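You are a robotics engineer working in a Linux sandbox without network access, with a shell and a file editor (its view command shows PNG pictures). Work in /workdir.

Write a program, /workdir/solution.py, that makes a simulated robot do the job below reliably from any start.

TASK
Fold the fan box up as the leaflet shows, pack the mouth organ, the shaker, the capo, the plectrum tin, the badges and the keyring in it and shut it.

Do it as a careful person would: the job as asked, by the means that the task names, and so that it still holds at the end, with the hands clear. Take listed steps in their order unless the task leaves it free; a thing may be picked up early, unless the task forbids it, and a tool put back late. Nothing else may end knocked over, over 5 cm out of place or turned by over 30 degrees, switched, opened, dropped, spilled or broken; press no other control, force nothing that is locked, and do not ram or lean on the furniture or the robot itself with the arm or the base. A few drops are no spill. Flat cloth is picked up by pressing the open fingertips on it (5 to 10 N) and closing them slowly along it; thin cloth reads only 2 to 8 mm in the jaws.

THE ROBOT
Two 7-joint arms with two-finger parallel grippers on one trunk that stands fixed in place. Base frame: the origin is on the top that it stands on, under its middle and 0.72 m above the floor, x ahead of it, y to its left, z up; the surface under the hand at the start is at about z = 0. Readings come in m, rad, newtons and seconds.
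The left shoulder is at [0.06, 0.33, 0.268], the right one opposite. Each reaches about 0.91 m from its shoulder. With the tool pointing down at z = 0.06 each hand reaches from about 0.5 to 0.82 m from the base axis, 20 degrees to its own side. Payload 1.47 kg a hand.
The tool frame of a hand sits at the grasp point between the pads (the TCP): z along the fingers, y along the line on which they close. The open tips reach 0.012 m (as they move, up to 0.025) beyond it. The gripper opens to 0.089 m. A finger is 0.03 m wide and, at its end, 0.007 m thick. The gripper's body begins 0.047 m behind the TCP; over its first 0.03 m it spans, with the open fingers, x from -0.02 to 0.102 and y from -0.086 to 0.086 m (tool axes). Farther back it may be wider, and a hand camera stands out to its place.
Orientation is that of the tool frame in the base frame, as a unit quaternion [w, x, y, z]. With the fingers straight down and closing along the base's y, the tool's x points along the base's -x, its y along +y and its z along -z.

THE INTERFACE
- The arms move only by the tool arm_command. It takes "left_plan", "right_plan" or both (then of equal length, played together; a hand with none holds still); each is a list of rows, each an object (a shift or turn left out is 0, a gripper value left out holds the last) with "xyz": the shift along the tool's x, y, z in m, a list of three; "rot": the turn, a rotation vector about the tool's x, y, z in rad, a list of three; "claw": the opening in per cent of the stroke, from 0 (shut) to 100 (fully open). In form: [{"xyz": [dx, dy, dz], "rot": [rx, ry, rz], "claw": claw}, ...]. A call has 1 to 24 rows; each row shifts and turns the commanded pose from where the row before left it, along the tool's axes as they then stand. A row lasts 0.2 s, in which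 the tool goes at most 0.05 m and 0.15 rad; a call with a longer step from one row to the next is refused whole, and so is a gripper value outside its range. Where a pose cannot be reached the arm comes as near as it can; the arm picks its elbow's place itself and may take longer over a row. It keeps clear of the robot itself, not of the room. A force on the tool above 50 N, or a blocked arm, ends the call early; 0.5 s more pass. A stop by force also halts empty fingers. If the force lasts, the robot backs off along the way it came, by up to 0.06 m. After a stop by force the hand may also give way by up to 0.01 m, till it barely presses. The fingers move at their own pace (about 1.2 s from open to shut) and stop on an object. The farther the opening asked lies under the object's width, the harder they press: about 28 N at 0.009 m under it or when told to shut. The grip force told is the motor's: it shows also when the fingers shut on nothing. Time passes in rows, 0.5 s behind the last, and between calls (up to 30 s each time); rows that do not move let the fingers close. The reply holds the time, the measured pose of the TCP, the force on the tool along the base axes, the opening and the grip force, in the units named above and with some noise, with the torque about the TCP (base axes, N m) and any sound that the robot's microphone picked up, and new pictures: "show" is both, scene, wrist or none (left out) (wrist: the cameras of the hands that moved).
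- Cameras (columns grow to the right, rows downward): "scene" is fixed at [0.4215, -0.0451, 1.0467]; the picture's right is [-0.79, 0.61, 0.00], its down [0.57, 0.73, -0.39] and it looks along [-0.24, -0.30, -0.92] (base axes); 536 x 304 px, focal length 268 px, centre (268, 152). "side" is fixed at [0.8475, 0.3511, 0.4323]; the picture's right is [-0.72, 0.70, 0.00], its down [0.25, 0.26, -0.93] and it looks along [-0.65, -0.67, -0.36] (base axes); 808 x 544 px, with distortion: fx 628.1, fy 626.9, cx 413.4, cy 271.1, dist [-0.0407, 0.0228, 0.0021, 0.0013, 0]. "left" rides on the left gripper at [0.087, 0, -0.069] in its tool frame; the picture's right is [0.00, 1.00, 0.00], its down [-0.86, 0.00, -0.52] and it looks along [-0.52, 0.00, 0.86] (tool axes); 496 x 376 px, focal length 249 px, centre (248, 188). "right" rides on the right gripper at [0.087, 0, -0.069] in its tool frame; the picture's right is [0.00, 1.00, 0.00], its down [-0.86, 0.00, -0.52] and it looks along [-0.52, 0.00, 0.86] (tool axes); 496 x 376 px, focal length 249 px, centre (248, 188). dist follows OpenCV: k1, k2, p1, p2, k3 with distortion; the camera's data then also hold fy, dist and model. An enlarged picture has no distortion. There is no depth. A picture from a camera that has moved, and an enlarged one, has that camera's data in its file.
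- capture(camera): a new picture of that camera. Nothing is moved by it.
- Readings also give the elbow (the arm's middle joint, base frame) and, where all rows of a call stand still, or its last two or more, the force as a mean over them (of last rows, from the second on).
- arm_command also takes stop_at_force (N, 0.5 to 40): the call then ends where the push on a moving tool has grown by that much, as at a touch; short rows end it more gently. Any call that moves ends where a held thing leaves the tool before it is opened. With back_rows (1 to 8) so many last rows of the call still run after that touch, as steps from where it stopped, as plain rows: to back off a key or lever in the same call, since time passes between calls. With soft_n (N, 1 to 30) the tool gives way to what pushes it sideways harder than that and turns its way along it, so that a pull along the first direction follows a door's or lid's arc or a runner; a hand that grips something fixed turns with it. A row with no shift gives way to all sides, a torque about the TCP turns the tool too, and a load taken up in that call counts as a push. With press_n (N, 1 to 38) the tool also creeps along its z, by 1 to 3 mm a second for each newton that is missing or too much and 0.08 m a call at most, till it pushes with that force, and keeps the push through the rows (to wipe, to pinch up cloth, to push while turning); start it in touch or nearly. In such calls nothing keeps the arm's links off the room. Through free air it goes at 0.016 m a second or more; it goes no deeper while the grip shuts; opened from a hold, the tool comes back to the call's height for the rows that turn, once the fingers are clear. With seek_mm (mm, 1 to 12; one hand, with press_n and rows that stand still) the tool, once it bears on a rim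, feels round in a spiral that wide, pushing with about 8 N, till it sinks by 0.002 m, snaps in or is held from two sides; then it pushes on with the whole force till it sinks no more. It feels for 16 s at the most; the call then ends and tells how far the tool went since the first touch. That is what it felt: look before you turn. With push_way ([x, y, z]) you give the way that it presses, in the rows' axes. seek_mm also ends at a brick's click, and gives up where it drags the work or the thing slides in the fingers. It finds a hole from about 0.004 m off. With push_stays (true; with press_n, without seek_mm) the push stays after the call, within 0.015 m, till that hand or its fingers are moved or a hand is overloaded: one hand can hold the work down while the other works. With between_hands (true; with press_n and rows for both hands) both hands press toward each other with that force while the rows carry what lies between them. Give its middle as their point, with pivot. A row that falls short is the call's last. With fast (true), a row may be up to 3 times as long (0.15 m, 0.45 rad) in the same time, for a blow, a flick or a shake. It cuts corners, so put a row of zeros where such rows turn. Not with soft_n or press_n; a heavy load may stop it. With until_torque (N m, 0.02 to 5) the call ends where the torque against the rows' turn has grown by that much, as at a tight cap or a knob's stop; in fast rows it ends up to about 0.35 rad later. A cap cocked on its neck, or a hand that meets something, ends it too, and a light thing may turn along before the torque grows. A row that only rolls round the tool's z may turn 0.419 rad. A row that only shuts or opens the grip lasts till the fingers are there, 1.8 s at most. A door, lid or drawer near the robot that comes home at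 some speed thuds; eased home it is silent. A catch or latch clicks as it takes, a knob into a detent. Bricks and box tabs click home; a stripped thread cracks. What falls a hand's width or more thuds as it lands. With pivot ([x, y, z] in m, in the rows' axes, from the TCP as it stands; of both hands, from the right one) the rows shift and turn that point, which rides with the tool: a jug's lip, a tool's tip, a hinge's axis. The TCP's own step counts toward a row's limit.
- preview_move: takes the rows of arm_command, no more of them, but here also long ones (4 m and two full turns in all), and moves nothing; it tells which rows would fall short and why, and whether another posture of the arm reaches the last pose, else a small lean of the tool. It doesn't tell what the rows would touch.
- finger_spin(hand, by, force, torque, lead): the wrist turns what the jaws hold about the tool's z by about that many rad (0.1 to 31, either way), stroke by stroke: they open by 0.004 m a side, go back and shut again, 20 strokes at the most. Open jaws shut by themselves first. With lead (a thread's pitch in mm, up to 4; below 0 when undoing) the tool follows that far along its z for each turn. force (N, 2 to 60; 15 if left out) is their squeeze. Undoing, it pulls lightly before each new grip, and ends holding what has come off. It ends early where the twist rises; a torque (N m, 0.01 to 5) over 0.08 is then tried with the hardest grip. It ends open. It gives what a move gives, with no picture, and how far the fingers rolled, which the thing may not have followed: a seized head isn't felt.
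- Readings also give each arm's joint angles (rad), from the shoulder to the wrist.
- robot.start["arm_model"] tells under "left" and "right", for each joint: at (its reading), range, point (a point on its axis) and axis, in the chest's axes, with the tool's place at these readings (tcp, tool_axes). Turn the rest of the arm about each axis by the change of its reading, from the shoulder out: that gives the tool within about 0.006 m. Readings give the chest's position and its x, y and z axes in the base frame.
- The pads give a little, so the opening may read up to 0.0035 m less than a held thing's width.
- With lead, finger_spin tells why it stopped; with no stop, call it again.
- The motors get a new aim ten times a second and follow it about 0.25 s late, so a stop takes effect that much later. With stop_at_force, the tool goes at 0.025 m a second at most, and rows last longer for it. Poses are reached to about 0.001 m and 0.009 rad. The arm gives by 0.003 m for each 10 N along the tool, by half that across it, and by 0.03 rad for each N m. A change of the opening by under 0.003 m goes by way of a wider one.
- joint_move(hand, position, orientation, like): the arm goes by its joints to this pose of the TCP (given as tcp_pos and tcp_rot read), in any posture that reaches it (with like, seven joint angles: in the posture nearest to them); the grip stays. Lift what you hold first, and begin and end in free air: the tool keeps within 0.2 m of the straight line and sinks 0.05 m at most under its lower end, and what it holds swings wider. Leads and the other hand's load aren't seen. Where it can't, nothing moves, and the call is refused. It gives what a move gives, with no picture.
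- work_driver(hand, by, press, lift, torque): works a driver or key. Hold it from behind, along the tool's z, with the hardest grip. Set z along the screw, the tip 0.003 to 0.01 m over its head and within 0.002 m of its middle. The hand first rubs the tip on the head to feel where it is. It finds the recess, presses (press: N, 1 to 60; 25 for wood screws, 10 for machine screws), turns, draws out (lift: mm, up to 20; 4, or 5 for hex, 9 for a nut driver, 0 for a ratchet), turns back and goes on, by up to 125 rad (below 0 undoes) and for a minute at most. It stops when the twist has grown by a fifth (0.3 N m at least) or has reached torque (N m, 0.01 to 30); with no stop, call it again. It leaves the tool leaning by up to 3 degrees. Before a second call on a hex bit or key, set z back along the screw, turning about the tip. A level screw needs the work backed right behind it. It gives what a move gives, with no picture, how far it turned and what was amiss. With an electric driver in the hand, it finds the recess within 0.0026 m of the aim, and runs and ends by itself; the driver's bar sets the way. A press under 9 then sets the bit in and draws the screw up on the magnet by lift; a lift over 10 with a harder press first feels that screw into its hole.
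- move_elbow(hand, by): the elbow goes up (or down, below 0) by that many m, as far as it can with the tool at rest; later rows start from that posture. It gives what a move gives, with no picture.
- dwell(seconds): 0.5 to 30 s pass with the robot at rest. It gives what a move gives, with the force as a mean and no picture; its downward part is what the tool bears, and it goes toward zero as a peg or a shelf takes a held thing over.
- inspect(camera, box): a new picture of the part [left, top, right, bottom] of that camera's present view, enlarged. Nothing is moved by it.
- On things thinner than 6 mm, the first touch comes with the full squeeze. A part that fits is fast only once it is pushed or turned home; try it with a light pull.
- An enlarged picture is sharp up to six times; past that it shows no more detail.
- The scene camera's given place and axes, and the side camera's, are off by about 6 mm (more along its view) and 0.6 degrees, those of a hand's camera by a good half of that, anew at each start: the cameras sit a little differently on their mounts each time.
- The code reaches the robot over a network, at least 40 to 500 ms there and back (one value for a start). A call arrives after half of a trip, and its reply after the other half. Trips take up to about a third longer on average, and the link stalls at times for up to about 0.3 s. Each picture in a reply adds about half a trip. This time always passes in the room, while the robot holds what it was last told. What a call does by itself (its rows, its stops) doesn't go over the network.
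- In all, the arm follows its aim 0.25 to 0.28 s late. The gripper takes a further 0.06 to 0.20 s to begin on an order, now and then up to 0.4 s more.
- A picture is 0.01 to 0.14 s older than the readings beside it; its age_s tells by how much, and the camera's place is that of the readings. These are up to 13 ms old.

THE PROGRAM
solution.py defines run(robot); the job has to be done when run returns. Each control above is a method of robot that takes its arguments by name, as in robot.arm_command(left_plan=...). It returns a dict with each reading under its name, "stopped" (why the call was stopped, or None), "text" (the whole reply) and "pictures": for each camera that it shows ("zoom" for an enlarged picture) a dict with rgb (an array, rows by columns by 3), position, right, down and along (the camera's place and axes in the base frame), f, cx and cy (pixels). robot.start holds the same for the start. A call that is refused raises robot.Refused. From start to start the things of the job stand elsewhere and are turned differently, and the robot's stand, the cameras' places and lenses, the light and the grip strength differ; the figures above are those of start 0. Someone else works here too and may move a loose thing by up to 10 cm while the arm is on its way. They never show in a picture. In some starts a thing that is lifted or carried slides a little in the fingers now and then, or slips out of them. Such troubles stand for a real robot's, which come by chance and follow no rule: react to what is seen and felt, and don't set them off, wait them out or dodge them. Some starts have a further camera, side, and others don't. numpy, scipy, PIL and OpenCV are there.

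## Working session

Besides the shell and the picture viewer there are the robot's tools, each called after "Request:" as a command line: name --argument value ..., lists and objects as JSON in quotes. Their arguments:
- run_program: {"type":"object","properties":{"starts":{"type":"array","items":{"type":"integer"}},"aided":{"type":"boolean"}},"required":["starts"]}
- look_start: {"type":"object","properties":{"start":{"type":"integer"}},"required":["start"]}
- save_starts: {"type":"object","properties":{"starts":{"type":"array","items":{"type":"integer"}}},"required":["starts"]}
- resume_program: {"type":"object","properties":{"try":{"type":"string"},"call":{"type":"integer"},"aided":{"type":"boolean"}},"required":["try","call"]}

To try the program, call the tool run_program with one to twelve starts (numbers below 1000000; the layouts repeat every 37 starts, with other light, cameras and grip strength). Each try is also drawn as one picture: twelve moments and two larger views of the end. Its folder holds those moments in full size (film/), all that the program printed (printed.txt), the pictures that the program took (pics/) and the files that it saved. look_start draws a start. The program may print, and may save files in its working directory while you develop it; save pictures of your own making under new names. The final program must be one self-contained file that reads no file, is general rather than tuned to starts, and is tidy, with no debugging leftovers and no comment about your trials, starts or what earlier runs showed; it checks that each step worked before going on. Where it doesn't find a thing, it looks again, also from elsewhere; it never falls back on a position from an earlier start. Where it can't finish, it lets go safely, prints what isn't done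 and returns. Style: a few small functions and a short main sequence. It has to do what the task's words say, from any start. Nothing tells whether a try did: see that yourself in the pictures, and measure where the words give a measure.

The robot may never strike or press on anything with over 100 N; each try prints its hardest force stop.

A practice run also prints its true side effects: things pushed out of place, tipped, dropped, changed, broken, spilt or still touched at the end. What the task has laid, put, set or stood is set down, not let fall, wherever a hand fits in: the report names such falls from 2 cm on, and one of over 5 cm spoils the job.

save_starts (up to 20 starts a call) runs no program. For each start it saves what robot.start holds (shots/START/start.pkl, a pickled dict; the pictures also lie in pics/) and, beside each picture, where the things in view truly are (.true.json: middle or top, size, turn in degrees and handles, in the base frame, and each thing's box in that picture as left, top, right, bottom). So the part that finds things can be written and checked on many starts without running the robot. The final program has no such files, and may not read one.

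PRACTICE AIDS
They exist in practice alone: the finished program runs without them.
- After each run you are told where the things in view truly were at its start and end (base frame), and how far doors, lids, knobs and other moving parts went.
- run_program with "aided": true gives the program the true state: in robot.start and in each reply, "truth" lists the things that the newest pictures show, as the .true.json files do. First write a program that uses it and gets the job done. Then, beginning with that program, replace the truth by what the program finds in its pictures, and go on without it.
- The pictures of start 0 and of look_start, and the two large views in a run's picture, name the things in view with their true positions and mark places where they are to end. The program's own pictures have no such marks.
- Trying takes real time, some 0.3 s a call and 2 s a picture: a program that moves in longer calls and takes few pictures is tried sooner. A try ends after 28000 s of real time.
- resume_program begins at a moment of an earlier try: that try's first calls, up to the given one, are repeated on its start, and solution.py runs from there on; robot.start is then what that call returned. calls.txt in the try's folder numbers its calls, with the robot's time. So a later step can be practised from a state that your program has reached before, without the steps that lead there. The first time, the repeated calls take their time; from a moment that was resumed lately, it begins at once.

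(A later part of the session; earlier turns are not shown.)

Request:
run_program --starts '[140,47,48,49,50,51,52,53,54,55]'

```text
start 140: the program ran to its end; ended at 2449 s after 1081 calls; force stops 1, the hardest at 50 N; side effects: none; picture: runs/080_start140/film.png
truly, at the start (base frame, m): fan box middle [0.27, 0.25, 0.002], turned 146.0 degrees; mouth organ middle [0.452, 0.449, 0.019], turned -24.0 degrees; fan box inside top [0.269, 0.248, 0.003], turned 146.0 degrees; shaker middle [0.523, 0.592, 0.018], turned -23.0 degrees; capo middle [0.487, 0.521, 0.017], turned -28.0 degrees; plectrum tin middle [0.55, 0.4, 0.016], turned -29.0 degrees; badges middle [0.621, 0.543, 0.017], turned -26.0 degrees; keyring middle [0.586, 0.472, 0.018], turned -22.0 degrees; box leaflet middle [0.415, 0.136, 0.135], turned -107.0 degrees; fan box left back ear middle [0.305, 0.084, 0.002], turned to 0.0 degrees (shut 90.0, open 0.0); fan box left side middle [0.371, 0.181, 0.002], turned to -0.1 degrees (shut 90.0, open 0.0); fan box inner wall middle [0.369, 0.394, 0.002], turned to -0.0 degrees (shut 90.0, open 0.0); gift board middle [0.528, 0.501, 0.004], turned -26.0 degrees; fan box wall top middle [0.353, 0.37, 0.002], turned to -0.2 degrees (shut 90.0, open 0.0); fan box front wall middle [0.337, 0.346, 0.002], turned to 0.1 degrees (shut 90.0, open 0.0); fan box left lid wing middle [0.231, -0.005, 0.002], turned to -0.0 degrees (shut 90.0, open 0.0)
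truly, at the end (base frame, m): fan box middle [0.221, -0.24, 0.002], turned -167.0 degrees; mouth organ middle [0.282, -0.254, 0.014], turned -77.0 degrees; fan box inside top [0.222, -0.242, 0.003], turned -167.0 degrees; shaker middle [0.213, -0.207, 0.013], turned -75.0 degrees; capo middle [0.238, -0.281, 0.012], turned -77.0 degrees; plectrum tin middle [0.161, -0.215, 0.011], turned -77.0 degrees; badges middle [0.177, -0.286, 0.012], turned -148.0 degrees; keyring middle [0.262, -0.178, 0.013], turned -77.0 degrees; fan box lid flap middle [0.287, -0.52, 0.137], turned to 45.2 degrees (shut 90.0, open 0.0); fan box left lid wing middle [0.353, -0.418, 0.088], turned to 101.6 degrees (shut 90.0, open 0.0); fan box lid middle [0.27, -0.445, 0.07], turned to 8.8 degrees (shut 90.0, open 0.0); fan box right lid wing middle [0.182, -0.458, 0.088], turned to 101.0 degrees (shut 90.0, open 0.0); right studio speaker cord middle [0.592, -0.654, 0.206]; fan box left back ear middle [0.308, -0.311, 0.027], turned to 88.2 degrees (shut 90.0, open 0.0); fan box back wall middle [0.248, -0.352, 0.012], turned to 24.2 degrees (shut 90.0, open 0.0); right studio speaker trim knob middle [0.635, -0.676, 0.475], turned to 135.0 degrees (shut 0.0, open 270.0)
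truly, parts that move: fan box left back ear turns from 90 (shut) to 0 (open) degrees: 0 at the start, -78.9 to 163.4 on the way, 88.2 at the end; fan box left side turns from 90 (shut) to 0 (open) degrees: -0.1 at the start, -0.1 to 161.3 on the way, 89.8 at the end; fan box inner wall turns from 90 (shut) to 0 (open) degrees: -0 at the start, -1.6 to 108.7 on the way, 95.8 at the end; fan box wall top turns from 90 (shut) to 0 (open) degrees: -0.2 at the start, -0.2 to 97.7 on the way, 83.3 at the end; fan box front wall turns from 90 (shut) to 0 (open) degrees: 0.1 at the start, -1.2 to 90.6 on the way, 89.5 at the end; fan box left lid wing turns from 90 (shut) to 0 (open) degrees: -0 at the start, -0 to 172 on the way, 101.6 at the end; fan box right front ear turns from 90 (shut) to 0 (open) degrees: -0 at the start, -78.8 to 158.1 on the way, 89.6 at the end; right studio speaker trim knob turns from 0 (shut) to 270 (open) degrees: 135 at the start, 135 to 135 on the way, 135 at the end
Stopped, because joint_move was refused (it found no way there; nothing moved). Not done: lid, leaflet in its place.
t2448 n1071 END real 2350

start 47: the program ran to its end; ended at 2096 s after 968 calls; force stops 0; side effects: none; picture: runs/080_start47/film.png
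truly, at the start (base frame, m): fan box middle [0.21, 0.159, 0.002], turned 166.0 degrees; mouth organ middle [0.23, 0.663, 0.019], turned 174.0 degrees; fan box inside top [0.209, 0.157, 0.003], turned 166.0 degrees; shaker middle [0.207, 0.505, 0.018], turned 175.0 degrees; capo middle [0.218, 0.584, 0.017], turned 170.0 degrees; plectrum tin middle [0.121, 0.679, 0.016], turned 169.0 degrees; badges middle [0.098, 0.521, 0.017], turned 172.0 degrees; keyring middle [0.11, 0.6, 0.018], turned 176.0 degrees; box leaflet middle [0.504, -0.024, 0.133], turned -90.0 degrees; fan box left back ear middle [0.3, 0.016, 0.002], turned to 0.0 degrees (shut 90.0, open 0.0); fan box left side middle [0.328, 0.13, 0.002], turned to 0.0 degrees (shut 90.0, open 0.0); fan box left lid wing middle [0.263, -0.094, 0.002], turned to 0.0 degrees (shut 90.0, open 0.0); fan box left front ear middle [0.356, 0.244, 0.002], turned to -0.0 degrees (shut 90.0, open 0.0); gift board middle [0.174, 0.591, 0.004], turned 172.0 degrees; fan box back wall middle [0.182, 0.045, 0.002], turned to -0.0 degrees (shut 90.0, open 0.0); fan box lid middle [0.155, -0.064, 0.002], turned to 0.0 degrees (shut 90.0, open 0.0)
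truly, at the end (base frame, m): fan box middle [0.278, 0.001, 0.002], turned 167.0 degrees; mouth organ middle [0.329, -0.039, 0.014], turned 77.0 degrees; fan box inside top [0.278, -0.001, 0.003], turned 167.0 degrees; shaker middle [0.288, 0.041, 0.013], turned 77.0 degrees; capo middle [0.277, -0.045, 0.012], turned 76.0 degrees; plectrum tin middle [0.236, 0.052, 0.011], turned 76.0 degrees; badges middle [0.223, -0.023, 0.012], turned 68.0 degrees; keyring middle [0.344, 0.037, 0.013], turned 76.0 degrees; fan box wall top middle [0.298, 0.087, 0.053], turned to 83.6 degrees (shut 90.0, open 0.0); fan box lid middle [0.276, -0.006, 0.05], turned to 93.9 degrees (shut 90.0, open 0.0); fan box inner wall middle [0.297, 0.083, 0.028], turned to 95.5 degrees (shut 90.0, open 0.0); fan box lid flap middle [0.296, 0.079, 0.026], turned to 85.8 degrees (shut 90.0, open 0.0); fan box front wall middle [0.299, 0.09, 0.027], turned to 89.5 degrees (shut 90.0, open 0.0); fan box right front ear middle [0.233, 0.102, 0.027], turned to 89.6 degrees (shut 90.0, open 0.0); fan box right lid wing middle [0.191, 0.017, 0.03], turned to 100.9 degrees (shut 90.0, open 0.0); fan box back wall middle [0.257, -0.089, 0.027], turned to 87.7 degrees (shut 90.0, open 0.0)
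truly, parts that move: fan box left back ear turns from 90 (shut) to 0 (open) degrees: 0 at the start, -78.3 to 165.1 on the way, 89.5 at the end; fan box left side turns from 90 (shut) to 0 (open) degrees: 0 at the start, 0 to 161 on the way, 89.8 at the end; fan box left lid wing turns from 90 (shut) to 0 (open) degrees: 0 at the start, 0 to 172 on the way, 100.8 at the end; fan box left front ear turns from 90 (shut) to 0 (open) degrees: -0 at the start, -78.4 to 162.6 on the way, 89.6 at the end; fan box back wall turns from 90 (shut) to 0 (open) degrees: -0 at the start, -0.3 to 90.5 on the way, 87.7 at the end; fan box lid turns from 90 (shut) to 0 (open) degrees: 0 at the start, -0.2 to 93.9 on the way, 93.9 at the end; fan box front wall turns from 90 (shut) to 0 (open) degrees: -0 at the start, -0.9 to 90.6 on the way, 89.5 at the end; fan box inner wall turns from 90 (shut) to 0 (open) degrees: -0 at the start, -1.6 to 109.3 on the way, 95.5 at the end
t2095 n968 END real 2154

start 48: the program ran to its end; ended at 1672 s after 842 calls; force stops 0; side effects: none; picture: runs/080_start48/film.png
truly, at the start (base frame, m): fan box middle [0.255, 0.014, 0.002], turned 9.0 degrees; mouth organ middle [0.225, -0.502, 0.019], turned -3.0 degrees; fan box inside top [0.254, 0.016, 0.003], turned 9.0 degrees; shaker middle [0.24, -0.343, 0.018], turned -2.0 degrees; capo middle [0.232, -0.422, 0.017], turned -7.0 degrees; plectrum tin middle [0.334, -0.512, 0.016], turned -8.0 degrees; badges middle [0.349, -0.353, 0.017], turned -5.0 degrees; keyring middle [0.342, -0.433, 0.018], turned -1.0 degrees; lead tester power switch middle [-0.075, -0.728, 0.122], turned to -0.0 degrees (shut 0.0, open 50.0); fan box right front ear middle [0.394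, -0.082, 0.002], turned to -0.0 degrees (shut 90.0, open 0.0); lead tester test button middle [-0.13, -0.8, 0.113], slid to -0.0 (shut 0.0, open 0.002); fan box right side middle [0.375, 0.034, 0.002], turned to 0.0 degrees (shut 90.0, open 0.0); fan box front wall middle [0.273, -0.102, 0.002], turned to -0.0 degrees (shut 90.0, open 0.0); fan box wall top middle [0.278, -0.13, 0.002], turned to -0.0 degrees (shut 90.0, open 0.0); fan box inner wall middle [0.283, -0.158, 0.002], turned to 0.0 degrees (shut 90.0, open 0.0); fan box right back ear middle [0.356, 0.149, 0.002], turned to 0.0 degrees (shut 90.0, open 0.0)
truly, at the end (base frame, m): fan box middle [0.336, -0.007, 0.002], turned -1.0 degrees; mouth organ middle [0.279, 0.022, 0.014], turned 90.0 degrees; fan box inside top [0.336, -0.006, 0.003], turned -1.0 degrees; shaker middle [0.336, -0.042, 0.013], turned 92.0 degrees; capo middle [0.33, 0.036, 0.012], turned -91.0 degrees; plectrum tin middle [0.386, -0.049, 0.011], turned 89.0 degrees; badges middle [0.388, 0.029, 0.012], turned 84.0 degrees; keyring middle [0.28, -0.059, 0.013], turned 90.0 degrees; fan box wall top middle [0.335, -0.096, 0.053], turned to 81.0 degrees (shut 90.0, open 0.0); fan box lid middle [0.336, 0.0, 0.05], turned to 93.9 degrees (shut 90.0, open 0.0); fan box inner wall middle [0.335, -0.092, 0.029], turned to 98.1 degrees (shut 90.0, open 0.0); fan box lid flap middle [0.335, -0.088, 0.026], turned to 85.8 degrees (shut 90.0, open 0.0); fan box front wall middle [0.335, -0.099, 0.027], turned to 89.5 degrees (shut 90.0, open 0.0); fan box right front ear middle [0.403, -0.097, 0.027], turned to 89.6 degrees (shut 90.0, open 0.0); fan box right lid wing middle [0.424, -0.004, 0.03], turned to 101.5 degrees (shut 90.0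, open 0.0); fan box back wall middle [0.337, 0.085, 0.027], turned to 87.7 degrees (shut 90.0, open 0.0)
truly, parts that move: lead tester power switch turns from 0 (shut) to 50 (open) degrees: -0 at the start, -0 to -0 on the way, -0 at the end; fan box right front ear turns from 90 (shut) to 0 (open) degrees: -0 at the start, -78.9 to 161.1 on the way, 89.6 at the end; lead tester test button slides from 0 (shut) to 2 (open) mm: -0 at the start, -0 to -0 on the way, -0 at the end; fan box right side turns from 90 (shut) to 0 (open) degrees: 0 at the start, 0 to 161.3 on the way, 89.9 at the end; fan box front wall turns from 90 (shut) to 0 (open) degrees: -0 at the start, -0.8 to 90.6 on the way, 89.5 at the end; fan box wall top turns from 90 (shut) to 0 (open) degrees: -0 at the start, -0.8 to 97.8 on the way, 81 at the end; fan box inner wall turns from 90 (shut) to 0 (open) degrees: 0 at the start, -1.6 to 109.6 on the way, 98.1 at the end; fan box right back ear turns from 90 (shut) to 0 (open) degrees: 0 at the start, -78.8 to 164 on the way, 89.5 at the end
t1671 n842 END real 1609

start 49: the program ran to its end; ended at 1220 s after 563 calls; force stops 1, the hardest at 50 N; side effects: none; picture: runs/080_start49/film.png
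truly, at the start (base frame, m): fan box middle [0.277, 0.23, 0.002], turned 32.0 degrees; mouth organ middle [0.348, -0.335, 0.019], turned 51.0 degrees; fan box inside top [0.276, 0.231, 0.003], turned 32.0 degrees; shaker middle [0.228, -0.229, 0.018], turned 52.0 degrees; capo middle [0.288, -0.282, 0.017], turned 47.0 degrees; plectrum tin middle [0.421, -0.252, 0.016], turned 46.0 degrees; badges middle [0.301, -0.146, 0.017], turned 48.0 degrees; keyring middle [0.361, -0.199, 0.018], turned 53.0 degrees; fan box inner wall middle [0.369, 0.081, 0.002], turned to 0.0 degrees (shut 90.0, open 0.0); fan box wall top middle [0.354, 0.105, 0.002], turned to -0.0 degrees (shut 90.0, open 0.0); fan box right front ear middle [0.442, 0.194, 0.002], turned to -0.0 degrees (shut 90.0, open 0.0); fan box front wall middle [0.339, 0.13, 0.002], turned to -0.0 degrees (shut 90.0, open 0.0); gift board middle [0.318, -0.248, 0.004], turned 49.0 degrees; fan box left front ear middle [0.235, 0.066, 0.002], turned to -0.0 degrees (shut 90.0, open 0.0); fan box right side middle [0.381, 0.294, 0.002], turned to 0.0 degrees (shut 90.0, open 0.0)
truly, at the end (base frame, m): fan box middle [0.878, -0.533, -0.655], turned -156.0 degrees; mouth organ middle [0.348, -0.335, 0.019], turned 50.0 degrees; fan box inside top [0.878, -0.532, -0.657], turned -156.0 degrees; shaker middle [0.228, -0.229, 0.018], turned 52.0 degrees; capo middle [0.288, -0.282, 0.017], turned 47.0 degrees; plectrum tin middle [0.421, -0.252, 0.016], turned 46.0 degrees; badges middle [0.301, -0.146, 0.017], turned 48.0 degrees; keyring middle [0.361, -0.199, 0.018], turned 53.0 degrees; lead tester power switch middle [0.025, -0.578, 0.122], turned to -0.0 degrees (shut 0.0, open 50.0); gift board middle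 [0.318, -0.248, 0.004], turned 49.0 degrees
truly, parts that move: fan box inner wall turns from 90 (shut) to 0 (open) degrees: 0 at the start, -1.6 to 60.7 on the way, 49.5 at the end; fan box wall top turns from 90 (shut) to 0 (open) degrees: -0 at the start, -0 to 97.5 on the way, 88.5 at the end; fan box right front ear turns from 90 (shut) to 0 (open) degrees: -0 at the start, -78.7 to 158 on the way, 89.5 at the end; fan box front wall turns from 90 (shut) to 0 (open) degrees: -0 at the start, -1.2 to 89 on the way, 87.5 at the end; fan box left front ear turns from 90 (shut) to 0 (open) degrees: -0 at the start, -78.9 to 160.9 on the way, 89.5 at the end; fan box right side turns from 90 (shut) to 0 (open) degrees: 0 at the start, 0 to 161.1 on the way, 90.2 at the end; fan box right lid wing turns from 90 (shut) to 0 (open) degrees: 0 at the start, 0 to 0.1 on the way, 0.1 at the end; fan box right back ear turns from 90 (shut) to 0 (open) degrees: 0 at the start, -78.6 to 158.6 on the way, 81.2 at the end
Stopped, because the box is not to be seen. Not done: tabs, right back ear, left back ear, right wing, left wing, flap, back wall, mouth organ, shaker, capo, plectrum tin, badges, keyring, lid, leaflet in its place.
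t1220 n563 END real 1207

start 50: the program ran to its end; ended at 1394 s after 793 calls; force stops 0; side effects: none; picture: runs/080_start50/film.png
truly, at the start (base frame, m): fan box middle [0.28, 0.147, 0.002], turned -31.0 degrees; mouth organ middle [0.329, -0.302, 0.019], turned 14.0 degrees; fan box inside top [0.281, 0.148, 0.003], turned -31.0 degrees; shaker middle [0.296, -0.146, 0.018], turned 15.0 degrees; capo middle [0.312, -0.224, 0.017], turned 10.0 degrees; plectrum tin middle [0.437, -0.279, 0.016], turned 9.0 degrees; badges middle [0.404, -0.123, 0.017], turned 12.0 degrees; keyring middle [0.42, -0.201, 0.018], turned 16.0 degrees; fan box right side middle [0.385, 0.084, 0.002], turned to 0.0 degrees (shut 90.0, open 0.0); fan box right front ear middle [0.324, -0.017, 0.002], turned to -0.0 degrees (shut 90.0, open 0.0); fan box right back ear middle [0.445, 0.183, 0.002], turned to 0.0 degrees (shut 90.0, open 0.0); fan box front wall middle [0.22, 0.047, 0.002], turned to -0.0 degrees (shut 90.0, open 0.0); gift board middle [0.356, -0.215, 0.004], turned 12.0 degrees; fan box wall top middle [0.205, 0.022, 0.002], turned to -0.0 degrees (shut 90.0, open 0.0); fan box back wall middle [0.341, 0.247, 0.002], turned to -0.0 degrees (shut 90.0, open 0.0); fan box inner wall middle [0.19, -0.002, 0.002], turned to -0.0 degrees (shut 90.0, open 0.0)
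truly, at the end (base frame, m): fan box middle [0.379, 0.079, 0.002], turned -34.0 degrees; mouth organ middle [0.346, 0.136, 0.014], turned -122.0 degrees; fan box inside top [0.38, 0.081, 0.003], turned -34.0 degrees; shaker middle [0.357, 0.051, 0.013], turned 57.0 degrees; capo middle [0.396, 0.122, 0.012], turned 56.0 degrees; plectrum tin middle [0.397, 0.016, 0.011], turned 56.0 degrees; badges middle [0.44, 0.084, 0.012], turned 48.0 degrees; keyring middle [0.301, 0.068, 0.013], turned 56.0 degrees; fan box wall top middle [0.33, 0.006, 0.053], turned to 80.9 degrees (shut 90.0, open 0.0); fan box lid middle [0.383, 0.085, 0.05], turned to 94.0 degrees (shut 90.0, open 0.0); fan box inner wall middle [0.332, 0.009, 0.029], turned to 98.2 degrees (shut 90.0, open 0.0); fan box lid flap middle [0.335, 0.013, 0.026], turned to 85.7 degrees (shut 90.0, open 0.0); fan box front wall middle [0.328, 0.003, 0.027], turned to 89.5 degrees (shut 90.0, open 0.0); fan box back wall middle [0.431, 0.156, 0.027], turned to 87.7 degrees (shut 90.0, open 0.0); fan box right lid wing middle [0.455, 0.034, 0.03], turned to 100.0 degrees (shut 90.0, open 0.0); fan box right front ear middle [0.386, -0.032, 0.027], turned to 89.6 degrees (shut 90.0, open 0.0)
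truly, parts that move: fan box right side turns from 90 (shut) to 0 (open) degrees: 0 at the start, 0 to 161.3 on the way, 89.8 at the end; fan box right front ear turns from 90 (shut) to 0 (open) degrees: -0 at the start, -78.9 to 156.9 on the way, 89.6 at the end; fan box right back ear turns from 90 (shut) to 0 (open) degrees: 0 at the start, -78.9 to 163.7 on the way, 89.5 at the end; fan box front wall turns from 90 (shut) to 0 (open) degrees: -0 at the start, -1.2 to 90.6 on the way, 89.5 at the end; fan box wall top turns from 90 (shut) to 0 (open) degrees: -0 at the start, -0 to 98 on the way, 80.9 at the end; fan box back wall turns from 90 (shut) to 0 (open) degrees: -0 at the start, -0.5 to 90.5 on the way, 87.7 at the end; fan box inner wall turns from 90 (shut) to 0 (open) degrees: -0 at the start, -1.6 to 110.3 on the way, 98.2 at the end; fan box left lid wing turns from 90 (shut) to 0 (open) degrees: 0 at the start, 0 to 172 on the way, 99.9 at the end
t1393 n793 END real 1399

start 51: the program ran to its end; ended at 1511 s after 852 calls; force stops 1, the hardest at 50 N; side effects: none; picture: runs/080_start51/film.png
truly, at the start (base frame, m): fan box middle [0.37, 0.24, 0.002], turned -1.0 degrees; mouth organ middle [0.216, -0.132, 0.019], turned -90.0 degrees; fan box inside top [0.37, 0.242, 0.003], turned -1.0 degrees; shaker middle [0.375, -0.139, 0.018], turned -89.0 degrees; capo middle [0.295, -0.135, 0.017], turned -94.0 degrees; plectrum tin middle [0.211, -0.242, 0.016], turned -95.0 degrees; badges middle [0.371, -0.248, 0.017], turned -92.0 degrees; keyring middle [0.291, -0.245, 0.018], turned -88.0 degrees; fan box right front ear middle [0.49, 0.121, 0.002], turned to -0.0 degrees (shut 90.0, open 0.0); fan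 box front wall middle [0.368, 0.123, 0.002], turned to -0.0 degrees (shut 90.0, open 0.0); fan box wall top middle [0.367, 0.094, 0.002], turned to -0.0 degrees (shut 90.0, open 0.0); fan box inner wall middle [0.367, 0.066, 0.002], turned to -0.0 degrees (shut 90.0, open 0.0); fan box right side middle [0.492, 0.238, 0.002], turned to 0.0 degrees (shut 90.0, open 0.0); fan box left front ear middle [0.246, 0.125, 0.002], turned to -0.0 degrees (shut 90.0, open 0.0); fan box left side middle [0.248, 0.242, 0.002], turned to 0.0 degrees (shut 90.0, open 0.0); fan box right back ear middle [0.494, 0.355, 0.002], turned to 0.0 degrees (shut 90.0, open 0.0)
truly, at the end (base frame, m): fan box middle [0.38, 0.12, 0.002], turned -29.0 degrees; mouth organ middle [0.34, 0.171, 0.014], turned -119.0 degrees; fan box inside top [0.381, 0.122, 0.003], turned -29.0 degrees; shaker middle [0.362, 0.087, 0.013], turned 62.0 degrees; capo middle [0.393, 0.162, 0.012], turned 61.0 degrees; plectrum tin middle [0.406, 0.063, 0.011], turned 60.0 degrees; badges middle [0.443, 0.126, 0.012], turned 14.0 degrees; keyring middle [0.306, 0.099, 0.013], turned -119.0 degrees; fan box wall top middle [0.337, 0.043, 0.053], turned to 81.2 degrees (shut 90.0, open 0.0); fan box lid middle [0.383, 0.126, 0.05], turned to 93.7 degrees (shut 90.0, open 0.0); fan box inner wall middle [0.339, 0.046, 0.028], turned to 97.9 degrees (shut 90.0, open 0.0); fan box lid flap middle [0.341, 0.05, 0.027], turned to 86.1 degrees (shut 90.0, open 0.0); fan box front wall middle [0.335, 0.04, 0.027], turned to 89.5 degrees (shut 90.0, open 0.0); fan box back wall middle [0.425, 0.201, 0.027], turned to 87.7 degrees (shut 90.0, open 0.0); fan box left lid wing middle [0.305, 0.167, 0.031], turned to 100.0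 degrees (shut 90.0, open 0.0); fan box left front ear middle [0.278, 0.076, 0.027], turned to 89.6 degrees (shut 90.0, open 0.0)
truly, parts that move: fan box right front ear turns from 90 (shut) to 0 (open) degrees: -0 at the start, -78.8 to 155.7 on the way, 89.6 at the end; fan box front wall turns from 90 (shut) to 0 (open) degrees: -0 at the start, -1.2 to 90.6 on the way, 89.5 at the end; fan box wall top turns from 90 (shut) to 0 (open) degrees: -0 at the start, -0 to 98.1 on the way, 81.2 at the end; fan box inner wall turns from 90 (shut) to 0 (open) degrees: -0 at the start, -1.6 to 109.8 on the way, 97.9 at the end; fan box right side turns from 90 (shut) to 0 (open) degrees: 0 at the start, 0 to 161.6 on the way, 89.8 at the end; fan box left front ear turns from 90 (shut) to 0 (open) degrees: -0 at the start, -78.9 to 158.1 on the way, 89.6 at the end; fan box left side turns from 90 (shut) to 0 (open) degrees: 0 at the start, 0 to 161.3 on the way, 89.8 at the end; fan box right back ear turns from 90 (shut) to 0 (open) degrees: 0 at the start, -78.9 to 164.4 on the way, 89.5 at the end
t1511 n852 END real 1513

start 52: the program ran to its end; ended at 1604 s after 897 calls; force stops 0; side effects: none; picture: runs/080_start52/film.png
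truly, at the start (base frame, m): fan box middle [0.067, 0.158, 0.002], turned 177.0 degrees; mouth organ middle [0.25, 0.491, 0.019], turned 11.0 degrees; fan box inside top [0.067, 0.156, 0.003], turned 177.0 degrees; shaker middle [0.223, 0.649, 0.018], turned 12.0 degrees; capo middle [0.237, 0.57, 0.017], turned 7.0 degrees; plectrum tin middle [0.358, 0.51, 0.016], turned 6.0 degrees; badges middle [0.332, 0.667, 0.017], turned 9.0 degrees; keyring middle [0.345, 0.588, 0.018], turned 13.0 degrees; box leaflet middle [0.603, 0.017, 0.133], turned -89.0 degrees; fan box left back ear middle [0.183, 0.035, 0.002], turned to 0.0 degrees (shut 90.0, open 0.0); fan box left side middle [0.189, 0.151, 0.002], turned to 0.0 degrees (shut 90.0, open 0.0); gift board middle [0.281, 0.578, 0.004], turned 9.0 degrees; fan box left lid wing middle [0.167, -0.08, 0.002], turned to 0.0 degrees (shut 90.0, open 0.0); lead tester power switch middle [0.425, 0.878, 0.122], turned to -0.0 degrees (shut 0.0, open 50.0); fan box left front ear middle [0.195, 0.269, 0.002], turned to -0.0 degrees (shut 90.0, open 0.0)
truly, at the end (base frame, m): fan box middle [0.339, 0.001, 0.002], turned -175.0 degrees; mouth organ middle [0.399, -0.021, 0.014], turned -85.0 degrees; fan box inside top [0.339, 0.0, 0.003], turned -175.0 degrees; shaker middle [0.343, 0.04, 0.013], turned -85.0 degrees; capo middle [0.348, -0.042, 0.012], turned -85.0 degrees; plectrum tin middle [0.285, 0.034, 0.011], turned -85.0 degrees; badges middle [0.294, -0.039, 0.012], turned 108.0 degrees; keyring middle [0.39, 0.059, 0.013], turned -85.0 degrees; fan box wall top middle [0.332, 0.089, 0.053], turned to 84.0 degrees (shut 90.0, open 0.0); fan box lid middle [0.34, -0.006, 0.05], turned to 94.0 degrees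 (shut 90.0, open 0.0); fan box inner wall middle [0.332, 0.086, 0.028], turned to 95.1 degrees (shut 90.0, open 0.0); fan box lid flap middle [0.332, 0.081, 0.026], turned to 85.7 degrees (shut 90.0, open 0.0); fan box front wall middle [0.331, 0.093, 0.027], turned to 89.5 degrees (shut 90.0, open 0.0); fan box left front ear middle [0.399, 0.095, 0.027], turned to 89.6 degrees (shut 90.0, open 0.0); fan box left lid wing middle [0.428, 0.005, 0.03], turned to 99.9 degrees (shut 90.0, open 0.0); fan box back wall middle [0.347, -0.091, 0.027], turned to 87.7 degrees (shut 90.0, open 0.0)
truly, parts that move: fan box left back ear turns from 90 (shut) to 0 (open) degrees: 0 at the start, -77.9 to 165.3 on the way, 89.5 at the end; fan box left side turns from 90 (shut) to 0 (open) degrees: 0 at the start, 0 to 160.9 on the way, 89.6 at the end; fan box left lid wing turns from 90 (shut) to 0 (open) degrees: 0 at the start, 0 to 172 on the way, 99.9 at the end; lead tester power switch turns from 0 (shut) to 50 (open) degrees: -0 at the start, -0 to -0 on the way, -0 at the end; fan box left front ear turns from 90 (shut) to 0 (open) degrees: -0 at the start, -77.9 to 156.2 on the way, 89.6 at the end; fan box back wall turns from 90 (shut) to 0 (open) degrees: -0 at the start, -0.2 to 90.5 on the way, 87.7 at the end; fan box lid turns from 90 (shut) to 0 (open) degrees: 0 at the start, -0.3 to 94 on the way, 94 at the end; fan box front wall turns from 90 (shut) to 0 (open) degrees: -0 at the start, -0.9 to 90.5 on the way, 89.5 at the end
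t1604 n897 END real 1642

start 53: the program ran to its end; ended at 1352 s after 751 calls; force stops 0; side effects: none; picture: runs/080_start53/film.png
truly, at the start (base frame, m): fan box middle [0.339, 0.173, 0.002], turned 46.0 degrees; mouth organ middle [0.361, -0.125, 0.019], turned -166.0 degrees; fan box inside top [0.338, 0.174, 0.003], turned 46.0 degrees; shaker middle [0.393, -0.281, 0.018], turned -165.0 degrees; capo middle [0.377, -0.203, 0.017], turned -170.0 degrees; plectrum tin middle [0.253, -0.147, 0.016], turned -171.0 degrees; badges middle [0.286, -0.304, 0.017], turned -168.0 degrees; keyring middle [0.269, -0.225, 0.018], turned -164.0 degrees; fan box wall top middle [0.444, 0.071, 0.002], turned to -0.0 degrees (shut 90.0, open 0.0); fan box inner wall middle [0.464, 0.051, 0.002], turned to 0.0 degrees (shut 90.0, open 0.0); fan box front wall middle [0.423, 0.091, 0.002], turned to -0.0 degrees (shut 90.0, open 0.0); fan box right front ear middle [0.509, 0.178, 0.002], turned to -0.0 degrees (shut 90.0, open 0.0); fan box left front ear middle [0.338, 0.004, 0.002], turned to -0.0 degrees (shut 90.0, open 0.0); fan box right side middle [0.425, 0.261, 0.002], turned to 0.0 degrees (shut 90.0, open 0.0); fan box left side middle [0.254, 0.086, 0.002], turned to 0.0 degrees (shut 90.0, open 0.0); gift board middle [0.333, -0.212, 0.004], turned -168.0 degrees
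truly, at the end (base frame, m): fan box middle [0.377, 0.076, 0.002], turned 23.0 degrees; mouth organ middle [0.312, 0.075, 0.014], turned -67.0 degrees; fan box inside top [0.377, 0.077, 0.003], turned 23.0 degrees; shaker middle [0.392, 0.039, 0.013], turned -65.0 degrees; capo middle [0.353, 0.117, 0.012], turned -66.0 degrees; plectrum tin middle [0.44, 0.055, 0.011], turned -67.0 degrees; badges middle [0.407, 0.132, 0.012], turned -56.0 degrees; keyring middle [0.346, 0.003, 0.013], turned 114.0 degrees; fan box wall top middle [0.412, -0.005, 0.053], turned to 81.1 degrees (shut 90.0, open 0.0); fan box lid middle [0.375, 0.082, 0.05], turned to 94.0 degrees (shut 90.0, open 0.0); fan box left front ear middle [0.35, -0.032, 0.027], turned to 89.6 degrees (shut 90.0, open 0.0); fan box inner wall middle [0.411, -0.002, 0.028], turned to 98.0 degrees (shut 90.0, open 0.0); fan box front wall middle [0.414, -0.008, 0.027], turned to 89.5 degrees (shut 90.0, open 0.0); fan box lid flap middle [0.409, 0.002, 0.026], turned to 85.8 degrees (shut 90.0, open 0.0); fan box left lid wing middle [0.295, 0.045, 0.03], turned to 100.8 degrees (shut 90.0, open 0.0); fan box left side middle [0.289, 0.038, 0.027], turned to 89.5 degrees (shut 90.0, open 0.0)
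truly, parts that move: fan box wall top turns from 90 (shut) to 0 (open) degrees: -0 at the start, -0 to 98.1 on the way, 81.1 at the end; fan box inner wall turns from 90 (shut) to 0 (open) degrees: 0 at the start, -1.6 to 110.3 on the way, 98 at the end; fan box front wall turns from 90 (shut) to 0 (open) degrees: -0 at the start, -1.2 to 90.5 on the way, 89.5 at the end; fan box right front ear turns from 90 (shut) to 0 (open) degrees: -0 at the start, -78.7 to 161.1 on the way, 89.6 at the end; fan box left front ear turns from 90 (shut) to 0 (open) degrees: -0 at the start, -78.8 to 154.1 on the way, 89.6 at the end; fan box right side turns from 90 (shut) to 0 (open) degrees: 0 at the start, 0 to 161.1 on the way, 89.8 at the end; fan box left side turns from 90 (shut) to 0 (open) degrees: 0 at the start, -0.1 to 161.5 on the way, 89.5 at the end; fan box right lid wing turns from 90 (shut) to 0 (open) degrees: 0 at the start, 0 to 172 on the way, 101 at the end
t1352 n751 END real 1371

start 54: the program ran to its end; ended at 1508 s after 801 calls; force stops 1, the hardest at 50 N; side effects: none; picture: runs/080_start54/film.png
truly, at the start (base frame, m): fan box middle [0.275, 0.207, 0.002], turned 6.0 degrees; mouth organ middle [0.392, -0.1, 0.019], turned 180.0 degrees; fan box inside top [0.274, 0.208, 0.003], turned 6.0 degrees; shaker middle [0.386, -0.26, 0.018], turned -179.0 degrees; capo middle [0.389, -0.18, 0.017], turned 176.0 degrees; plectrum tin middle [0.282, -0.096, 0.016], turned 175.0 degrees; badges middle [0.276, -0.256, 0.017], turned 178.0 degrees; keyring middle [0.279, -0.176, 0.018], turned -178.0 degrees; fan box right front ear middle [0.408, 0.102, 0.002], turned to -0.0 degrees (shut 90.0, open 0.0); fan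 box inner wall middle [0.292, 0.033, 0.002], turned to 0.0 degrees (shut 90.0, open 0.0); fan box wall top middle [0.289, 0.061, 0.002], turned to -0.0 degrees (shut 90.0, open 0.0); fan box right side middle [0.396, 0.219, 0.002], turned to 0.0 degrees (shut 90.0, open 0.0); fan box front wall middle [0.286, 0.09, 0.002], turned to -0.0 degrees (shut 90.0, open 0.0); gift board middle [0.344, -0.179, 0.004], turned 178.0 degrees; fan box right back ear middle [0.384, 0.335, 0.002], turned to 0.0 degrees (shut 90.0, open 0.0); fan box left front ear middle [0.165, 0.078, 0.002], turned to -0.0 degrees (shut 90.0, open 0.0)
truly, at the end (base frame, m): fan box middle [0.399, 0.074, 0.002], turned 23.0 degrees; mouth organ middle [0.336, 0.075, 0.014], turned 113.0 degrees; fan box inside top [0.398, 0.075, 0.003], turned 23.0 degrees; shaker middle [0.413, 0.041, 0.013], turned -65.0 degrees; capo middle [0.376, 0.11, 0.012], turned 113.0 degrees; plectrum tin middle [0.461, 0.058, 0.011], turned 113.0 degrees; badges middle [0.428, 0.128, 0.012], turned -69.0 degrees; keyring middle [0.369, 0.001, 0.013], turned 114.0 degrees; fan box wall top middle [0.434, -0.008, 0.053], turned to 80.9 degrees (shut 90.0, open 0.0); fan box lid middle [0.396, 0.08, 0.05], turned to 94.0 degrees (shut 90.0, open 0.0); fan box left front ear middle [0.372, -0.034, 0.027], turned to 89.6 degrees (shut 90.0, open 0.0); fan box inner wall middle [0.432, -0.004, 0.029], turned to 98.2 degrees (shut 90.0, open 0.0); fan box front wall middle [0.435, -0.011, 0.027], turned to 89.5 degrees (shut 90.0, open 0.0); fan box lid flap middle [0.43, 0.0, 0.026], turned to 85.8 degrees (shut 90.0, open 0.0); fan box left lid wing middle [0.316, 0.043, 0.03], turned to 100.8 degrees (shut 90.0,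 open 0.0); fan box left side middle [0.31, 0.036, 0.027], turned to 89.5 degrees (shut 90.0, open 0.0)
truly, parts that move: fan box right front ear turns from 90 (shut) to 0 (open) degrees: -0 at the start, -78.2 to 161.9 on the way, 89.6 at the end; fan box inner wall turns from 90 (shut) to 0 (open) degrees: 0 at the start, 0 to 109.9 on the way, 98.2 at the end; fan box wall top turns from 90 (shut) to 0 (open) degrees: -0 at the start, -0 to 97.7 on the way, 80.9 at the end; fan box right side turns from 90 (shut) to 0 (open) degrees: 0 at the start, 0 to 161 on the way, 89.8 at the end; fan box front wall turns from 90 (shut) to 0 (open) degrees: -0 at the start, -0.1 to 90.6 on the way, 89.5 at the end; fan box right back ear turns from 90 (shut) to 0 (open) degrees: 0 at the start, -78.2 to 164.8 on the way, 89.5 at the end; fan box left front ear turns from 90 (shut) to 0 (open) degrees: -0 at the start, -78.8 to 161.4 on the way, 89.6 at the end; fan box right lid wing turns from 90 (shut) to 0 (open) degrees: 0 at the start, 0 to 172 on the way, 101.3 at the end
t1507 n801 END real 1529

start 55: the program ran to its end; ended at 1658 s after 883 calls; force stops 0; side effects: none; picture: runs/080_start55/film.png
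truly, at the start (base frame, m): fan box middle [0.163, -0.13, 0.002], turned 7.0 degrees; mouth organ middle [0.034, -0.544, 0.019], turned -96.0 degrees; fan box inside top [0.162, -0.129, 0.003], turned 7.0 degrees; shaker middle [0.192, -0.567, 0.018], turned -95.0 degrees; capo middle [0.113, -0.556, 0.017], turned -100.0 degrees; plectrum tin middle [0.018, -0.653, 0.016], turned -101.0 degrees; badges middle [0.176, -0.676, 0.017], turned -98.0 degrees; keyring middle [0.097, -0.664, 0.018], turned -94.0 degrees; gift board middle [0.107, -0.6, 0.004], turned -98.0 degrees; fan box right side middle [0.284, -0.116, 0.002], turned to 0.0 degrees (shut 90.0, open 0.0); fan box right back ear middle [0.27, 0.0, 0.002], turned to 0.0 degrees (shut 90.0, open 0.0); fan box right front ear middle [0.297, -0.233, 0.002], turned to -0.0 degrees (shut 90.0, open 0.0); fan box right lid wing middle [0.247, 0.114, 0.002], turned to 0.0 degrees (shut 90.0, open 0.0)
truly, at the end (base frame, m): fan box middle [0.305, -0.08, 0.002], turned 0.0 degrees; mouth organ middle [0.246, -0.051, 0.014], turned 90.0 degrees; fan box inside top [0.305, -0.078, 0.003], turned 0.0 degrees; shaker middle [0.304, -0.117, 0.013], turned 90.0 degrees; capo middle [0.299, -0.033, 0.012], turned 90.0 degrees; plectrum tin middle [0.357, -0.121, 0.011], turned 89.0 degrees; badges middle [0.357, -0.044, 0.012], turned 36.0 degrees; keyring middle [0.249, -0.133, 0.013], turned 89.0 degrees; fan box wall top middle [0.304, -0.168, 0.053], turned to 81.3 degrees (shut 90.0, open 0.0); fan box lid middle [0.305, -0.073, 0.052], turned to 92.5 degrees (shut 90.0, open 0.0); fan box lid flap middle [0.304, -0.16, 0.031], turned to 87.2 degrees (shut 90.0, open 0.0); fan box inner wall middle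 [0.304, -0.165, 0.028], turned to 97.8 degrees (shut 90.0, open 0.0); fan box front wall middle [0.304, -0.172, 0.027], turned to 89.5 degrees (shut 90.0, open 0.0); fan box right front ear middle [0.372, -0.169, 0.027], turned to 89.6 degrees (shut 90.0, open 0.0); fan box right lid wing middle [0.393, -0.077, 0.033], turned to 100.6 degrees (shut 90.0, open 0.0); fan box back wall middle [0.305, 0.013, 0.027], turned to 87.6 degrees (shut 90.0, open 0.0)
truly, parts that move: fan box right side turns from 90 (shut) to 0 (open) degrees: 0 at the start, 0 to 161.3 on the way, 89.8 at the end; fan box right back ear turns from 90 (shut) to 0 (open) degrees: 0 at the start, -78.9 to 163.7 on the way, 89.5 at the end; fan box right front ear turns from 90 (shut) to 0 (open) degrees: -0 at the start, -78.9 to 162 on the way, 89.6 at the end; fan box right lid wing turns from 90 (shut) to 0 (open) degrees: 0 at the start, 0 to 172 on the way, 100.6 at the end; fan box inner wall turns from 90 (shut) to 0 (open) degrees: -0 at the start, -1.6 to 109.5 on the way, 97.8 at the end; fan box wall top turns from 90 (shut) to 0 (open) degrees: -0 at the start, -0 to 97.6 on the way, 81.3 at the end; fan box lid flap turns from 90 (shut) to 0 (open) degrees: 0 at the start, 0 to 98.1 on the way, 87.2 at the end; fan box back wall turns from 90 (shut) to 0 (open) degrees: -0 at the start, -0.3 to 90.5 on the way, 87.6 at the end
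t1657 n883 END real 1606
```

```bash
cd /workdir; mkdir -p keep/080; cp dev/*.py keep/080/; grep -h "" /dev/null; for s in 140 47 48 49 50 51 52 53 54 55; do echo == $s; grep "TROUBLE\|above 50\|50 N" runs/080_start$s/log.txt | cut -c1-220 | head -14; done; echo; grep -n "STAGE" runs/080_start49/log.txt; awk '/STAGE \[.tabs/{f=1} f' runs/080_start49/log.txt | cut -c1-260 | head -50
```

```text
== 140
t 956 n443       stopped ['left_plan'] stopped in row 3 (right hand): the force on the tool passed its limit at 50 N (the readings are from after the stop); the commanded pose is now the measured one
t 956 n443 TROUBLE the left hand was stopped (stopped in row 3 (right hand): the force on the tool passed its limit at 50 N (the readings are from after the stop); the commanded pose is now the measured one)
t1000 n466 TROUBLE the box has been moved
t2132 n951 TROUBLE joint_move was refused (it found no way there; nothing moved)
t2166 n964 TROUBLE joint_move was refused (it found no way there; nothing moved)
t2200 n977 TROUBLE joint_move was refused (it found no way there; nothing moved)
t2234 n990 TROUBLE joint_move was refused (it found no way there; nothing moved)
t2266 n1003 TROUBLE joint_move was refused (it found no way there; nothing moved)
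t2300 n1016 TROUBLE joint_move was refused (it found no way there; nothing moved)
t2336 n1029 TROUBLE joint_move was refused (it found no way there; nothing moved)
t2370 n1042 TROUBLE joint_move was refused (it found no way there; nothing moved)
t2406 n1055 TROUBLE joint_move was refused (it found no way there; nothing moved)
t2440 n1068 TROUBLE joint_move was refused (it found no way there; nothing moved)
t2448 n1071 TROUBLE joint_move was refused (it found no way there; nothing moved)
== 47
t1787 n830 TROUBLE the left hand was stopped (stopped in row 8 (left hand): the held thing left the tool; the commanded pose is now the measured one)
== 48
t1414 n720 TROUBLE the slot for the mouth organ is not free
t1457 n742 TROUBLE the fingers missed the mouth organ
t1499 n761 TROUBLE the fingers missed the mouth organ
t1542 n781 TROUBLE the fingers missed the mouth organ
== 49
t 721 n397       stopped ['right_plan'] stopped in row 3 (left hand): the force on the tool passed its limit at 50 N (the readings are from after the stop); the commanded pose is now the measured one
t 721 n397 TROUBLE the right hand was stopped (stopped in row 3 (left hand): the force on the tool passed its limit at 50 N (the readings are from after the stop); the commanded pose is now the measured one)
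t 771 n417 TROUBLE the box is not to be seen
t 817 n431 TROUBLE the box is not to be seen
t 865 n445 TROUBLE the box is not to be seen
t 911 n459 TROUBLE the box is not to be seen
t 957 n473 TROUBLE there is no place at which the arms have room for the tabs
t1015 n488 TROUBLE the box is not to be seen
t1056 n503 TROUBLE the box is not to be seen
t1097 n518 TROUBLE the box is not to be seen
t1138 n533 TROUBLE the box is not to be seen
t1179 n548 TROUBLE the box is not to be seen
t1220 n563 TROUBLE the box is not to be seen
t1220 n563 TROUBLE the box is not to be seen
== 50
== 51
t  99 n 51       stopped ['right_plan'] stopped in row 3 (left hand): the force on the tool passed its limit at 50 N (the readings are from after the stop); the commanded pose is now the measured one
t  99 n 51 TROUBLE the right hand was stopped (stopped in row 3 (left hand): the force on the tool passed its limit at 50 N (the readings are from after the stop); the commanded pose is now the measured one)
t1356 n772 TROUBLE the slot for the keyring is not free
== 52
t 741 n416 TROUBLE the left hand has caught the card
t1242 n709 TROUBLE the left hand was stopped (stopped in row 21 (left hand): the held thing left the tool; the commanded pose is now the measured one)
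t1450 n819 TROUBLE the fingers missed the badges
== 53
== 54
t 115 n 56       stopped ['left_plan'] stopped in row 2 (right hand): the force on the tool passed its limit at 50 N (the readings are from after the stop); the commanded pose is now the measured one
t 115 n 56 TROUBLE the left hand was stopped (stopped in row 2 (right hand): the force on the tool passed its limit at 50 N (the readings are from after the stop); the commanded pose is now the measured one)
== 55
t1192 n659 TROUBLE the right hand was stopped (stopped in row 7 (right hand): the held thing left the tool; the commanded pose is now the measured one)

4:t  57 n 27 STAGE ['leaflet off the card'] real 42
5:t  57 n 27 STAGE ['right side', 'left side'] real 42
26:t 277 n152 STAGE ['right front ear', 'left front ear'] real 244
43:t 390 n215 STAGE ['right back ear', 'left back ear'] real 346
56:t 484 n267 STAGE ['front wall'] real 452
69:t 583 n320 STAGE ['inner wall'] real 537
74:t 611 n335 STAGE ['right side', 'left side'] real 562
83:t 664 n363 STAGE ['tabs'] real 600
t 664 n363 STAGE ['tabs'] real 600
t 664 n363   plan right 0 23 room 0.048
t 672 n366     check 5 0.95
t 678 n369     check 10 0.90
t 688 n375     check 5 0.96
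t 693 n378     check 10 0.85
t 704 n384       stopped ['right_plan'] stopped in row 4 (right hand): the held thing left the tool; the commanded pose is now the measured one
t 711 n390       stopped ['right_plan'] stopped in row 3 (right hand): the held thing left the tool; the commanded pose is now the measured one
t 714 n392       stopped ['right_plan'] stopped in row 1 (right hand): the held thing left the tool; the commanded pose is now the measured one
t 721 n397       stopped ['right_plan'] stopped in row 3 (left hand): the force on the tool passed its limit at 50 N (the readings are from after the stop); the commanded pose is now the measured one
t 721 n397 TROUBLE the right hand was stopped (stopped in row 3 (left hand): the force on the tool passed its limit at 50 N (the readings are from after the stop); the commanded pose is now the measured one)
t 729 n401       heard: thud
t 735 n402       heard: thud
t 737 n405   find_box (-0.2153, 0.2723, 370.7) 0.32
t 771 n417   find_box (-0.4000, 0.3540, 340.0) 0.50
t 771 n417 TROUBLE the box is not to be seen
t 786 n421   find_box (-0.2039, 0.2862, 363.0) 0.31
t 817 n431   find_box (-0.1969, 0.2913, 360.7) 0.34
t 817 n431 TROUBLE the box is not to be seen
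t 834 n435   find_box (-0.2146, 0.2729, 370.9) 0.34
t 865 n445   find_box (-0.1933, 0.2956, 358.3) 0.33
t 865 n445 TROUBLE the box is not to be seen
t 880 n449   find_box (-0.2145, 0.2720, 370.7) 0.32
t 911 n459   find_box (-0.2107, 0.2757, 370.4) 0.36
t 911 n459 TROUBLE the box is not to be seen
t 926 n463   find_box (-0.2035, 0.2869, 362.7) 0.32
t 957 n473   find_box (-0.1549, 0.3001, 51.8) 0.29
t 957 n473   box (-0.1588, 0.3240, 51.1) agree 0.44  fw=26 rim=11 iw=83 rs=88 rfe=86 rbe=82 ls=103 lfe=85 lbe=79
t 957 n473   station ['tabs', 'right back ear', 'left back ear'] 0.000 None real 896
t 957 n473   station ['tabs'] 0.000 None real 899
t 957 n473   station ['tabs'] 0.000 None real 903
t 957 n473   station ['tabs'] 0.000 None real 906
t 957 n473 TROUBLE there is no place at which the arms have room for the tabs
t 985 n477   find_box (-0.1731, 0.3105, 54.9) 0.37
t1015 n488   find_box (-0.1998, 0.1581, 125.0) 0.40
t1015 n488 TROUBLE the box is not to be seen
t1027 n492   find_box (-0.1744, 0.3098, 55.7) 0.37
t1056 n503   find_box (-0.2002, 0.1584, 125.2) 0.40
t1056 n503 TROUBLE the box is not to be seen
t1068 n507   find_box (-0.1937, 0.1495, 122.7) 0.41
t1097 n518   find_box (-0.1996, 0.1575, 125.1) 0.42
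t1097 n518 TROUBLE the box is not to be seen
t1108 n522   find_box (-0.1934, 0.1506, 122.2) 0.43
t1138 n533   find_box (-0.1999, 0.1578, 124.6) 0.40
t1138 n533 TROUBLE the box is not to be seen
t1149 n537   find_box (-0.1719, 0.3110, 54.4) 0.36
t1179 n548   find_box (-0.2013, 0.1595, 125.3) 0.40
t1179 n548 TROUBLE the box is not to be seen
t1191 n552   find_box (-0.1961, 0.1528, 123.3) 0.48
t1220 n563   find_box (-0.2011, 0.1592, 125.6) 0.43
```

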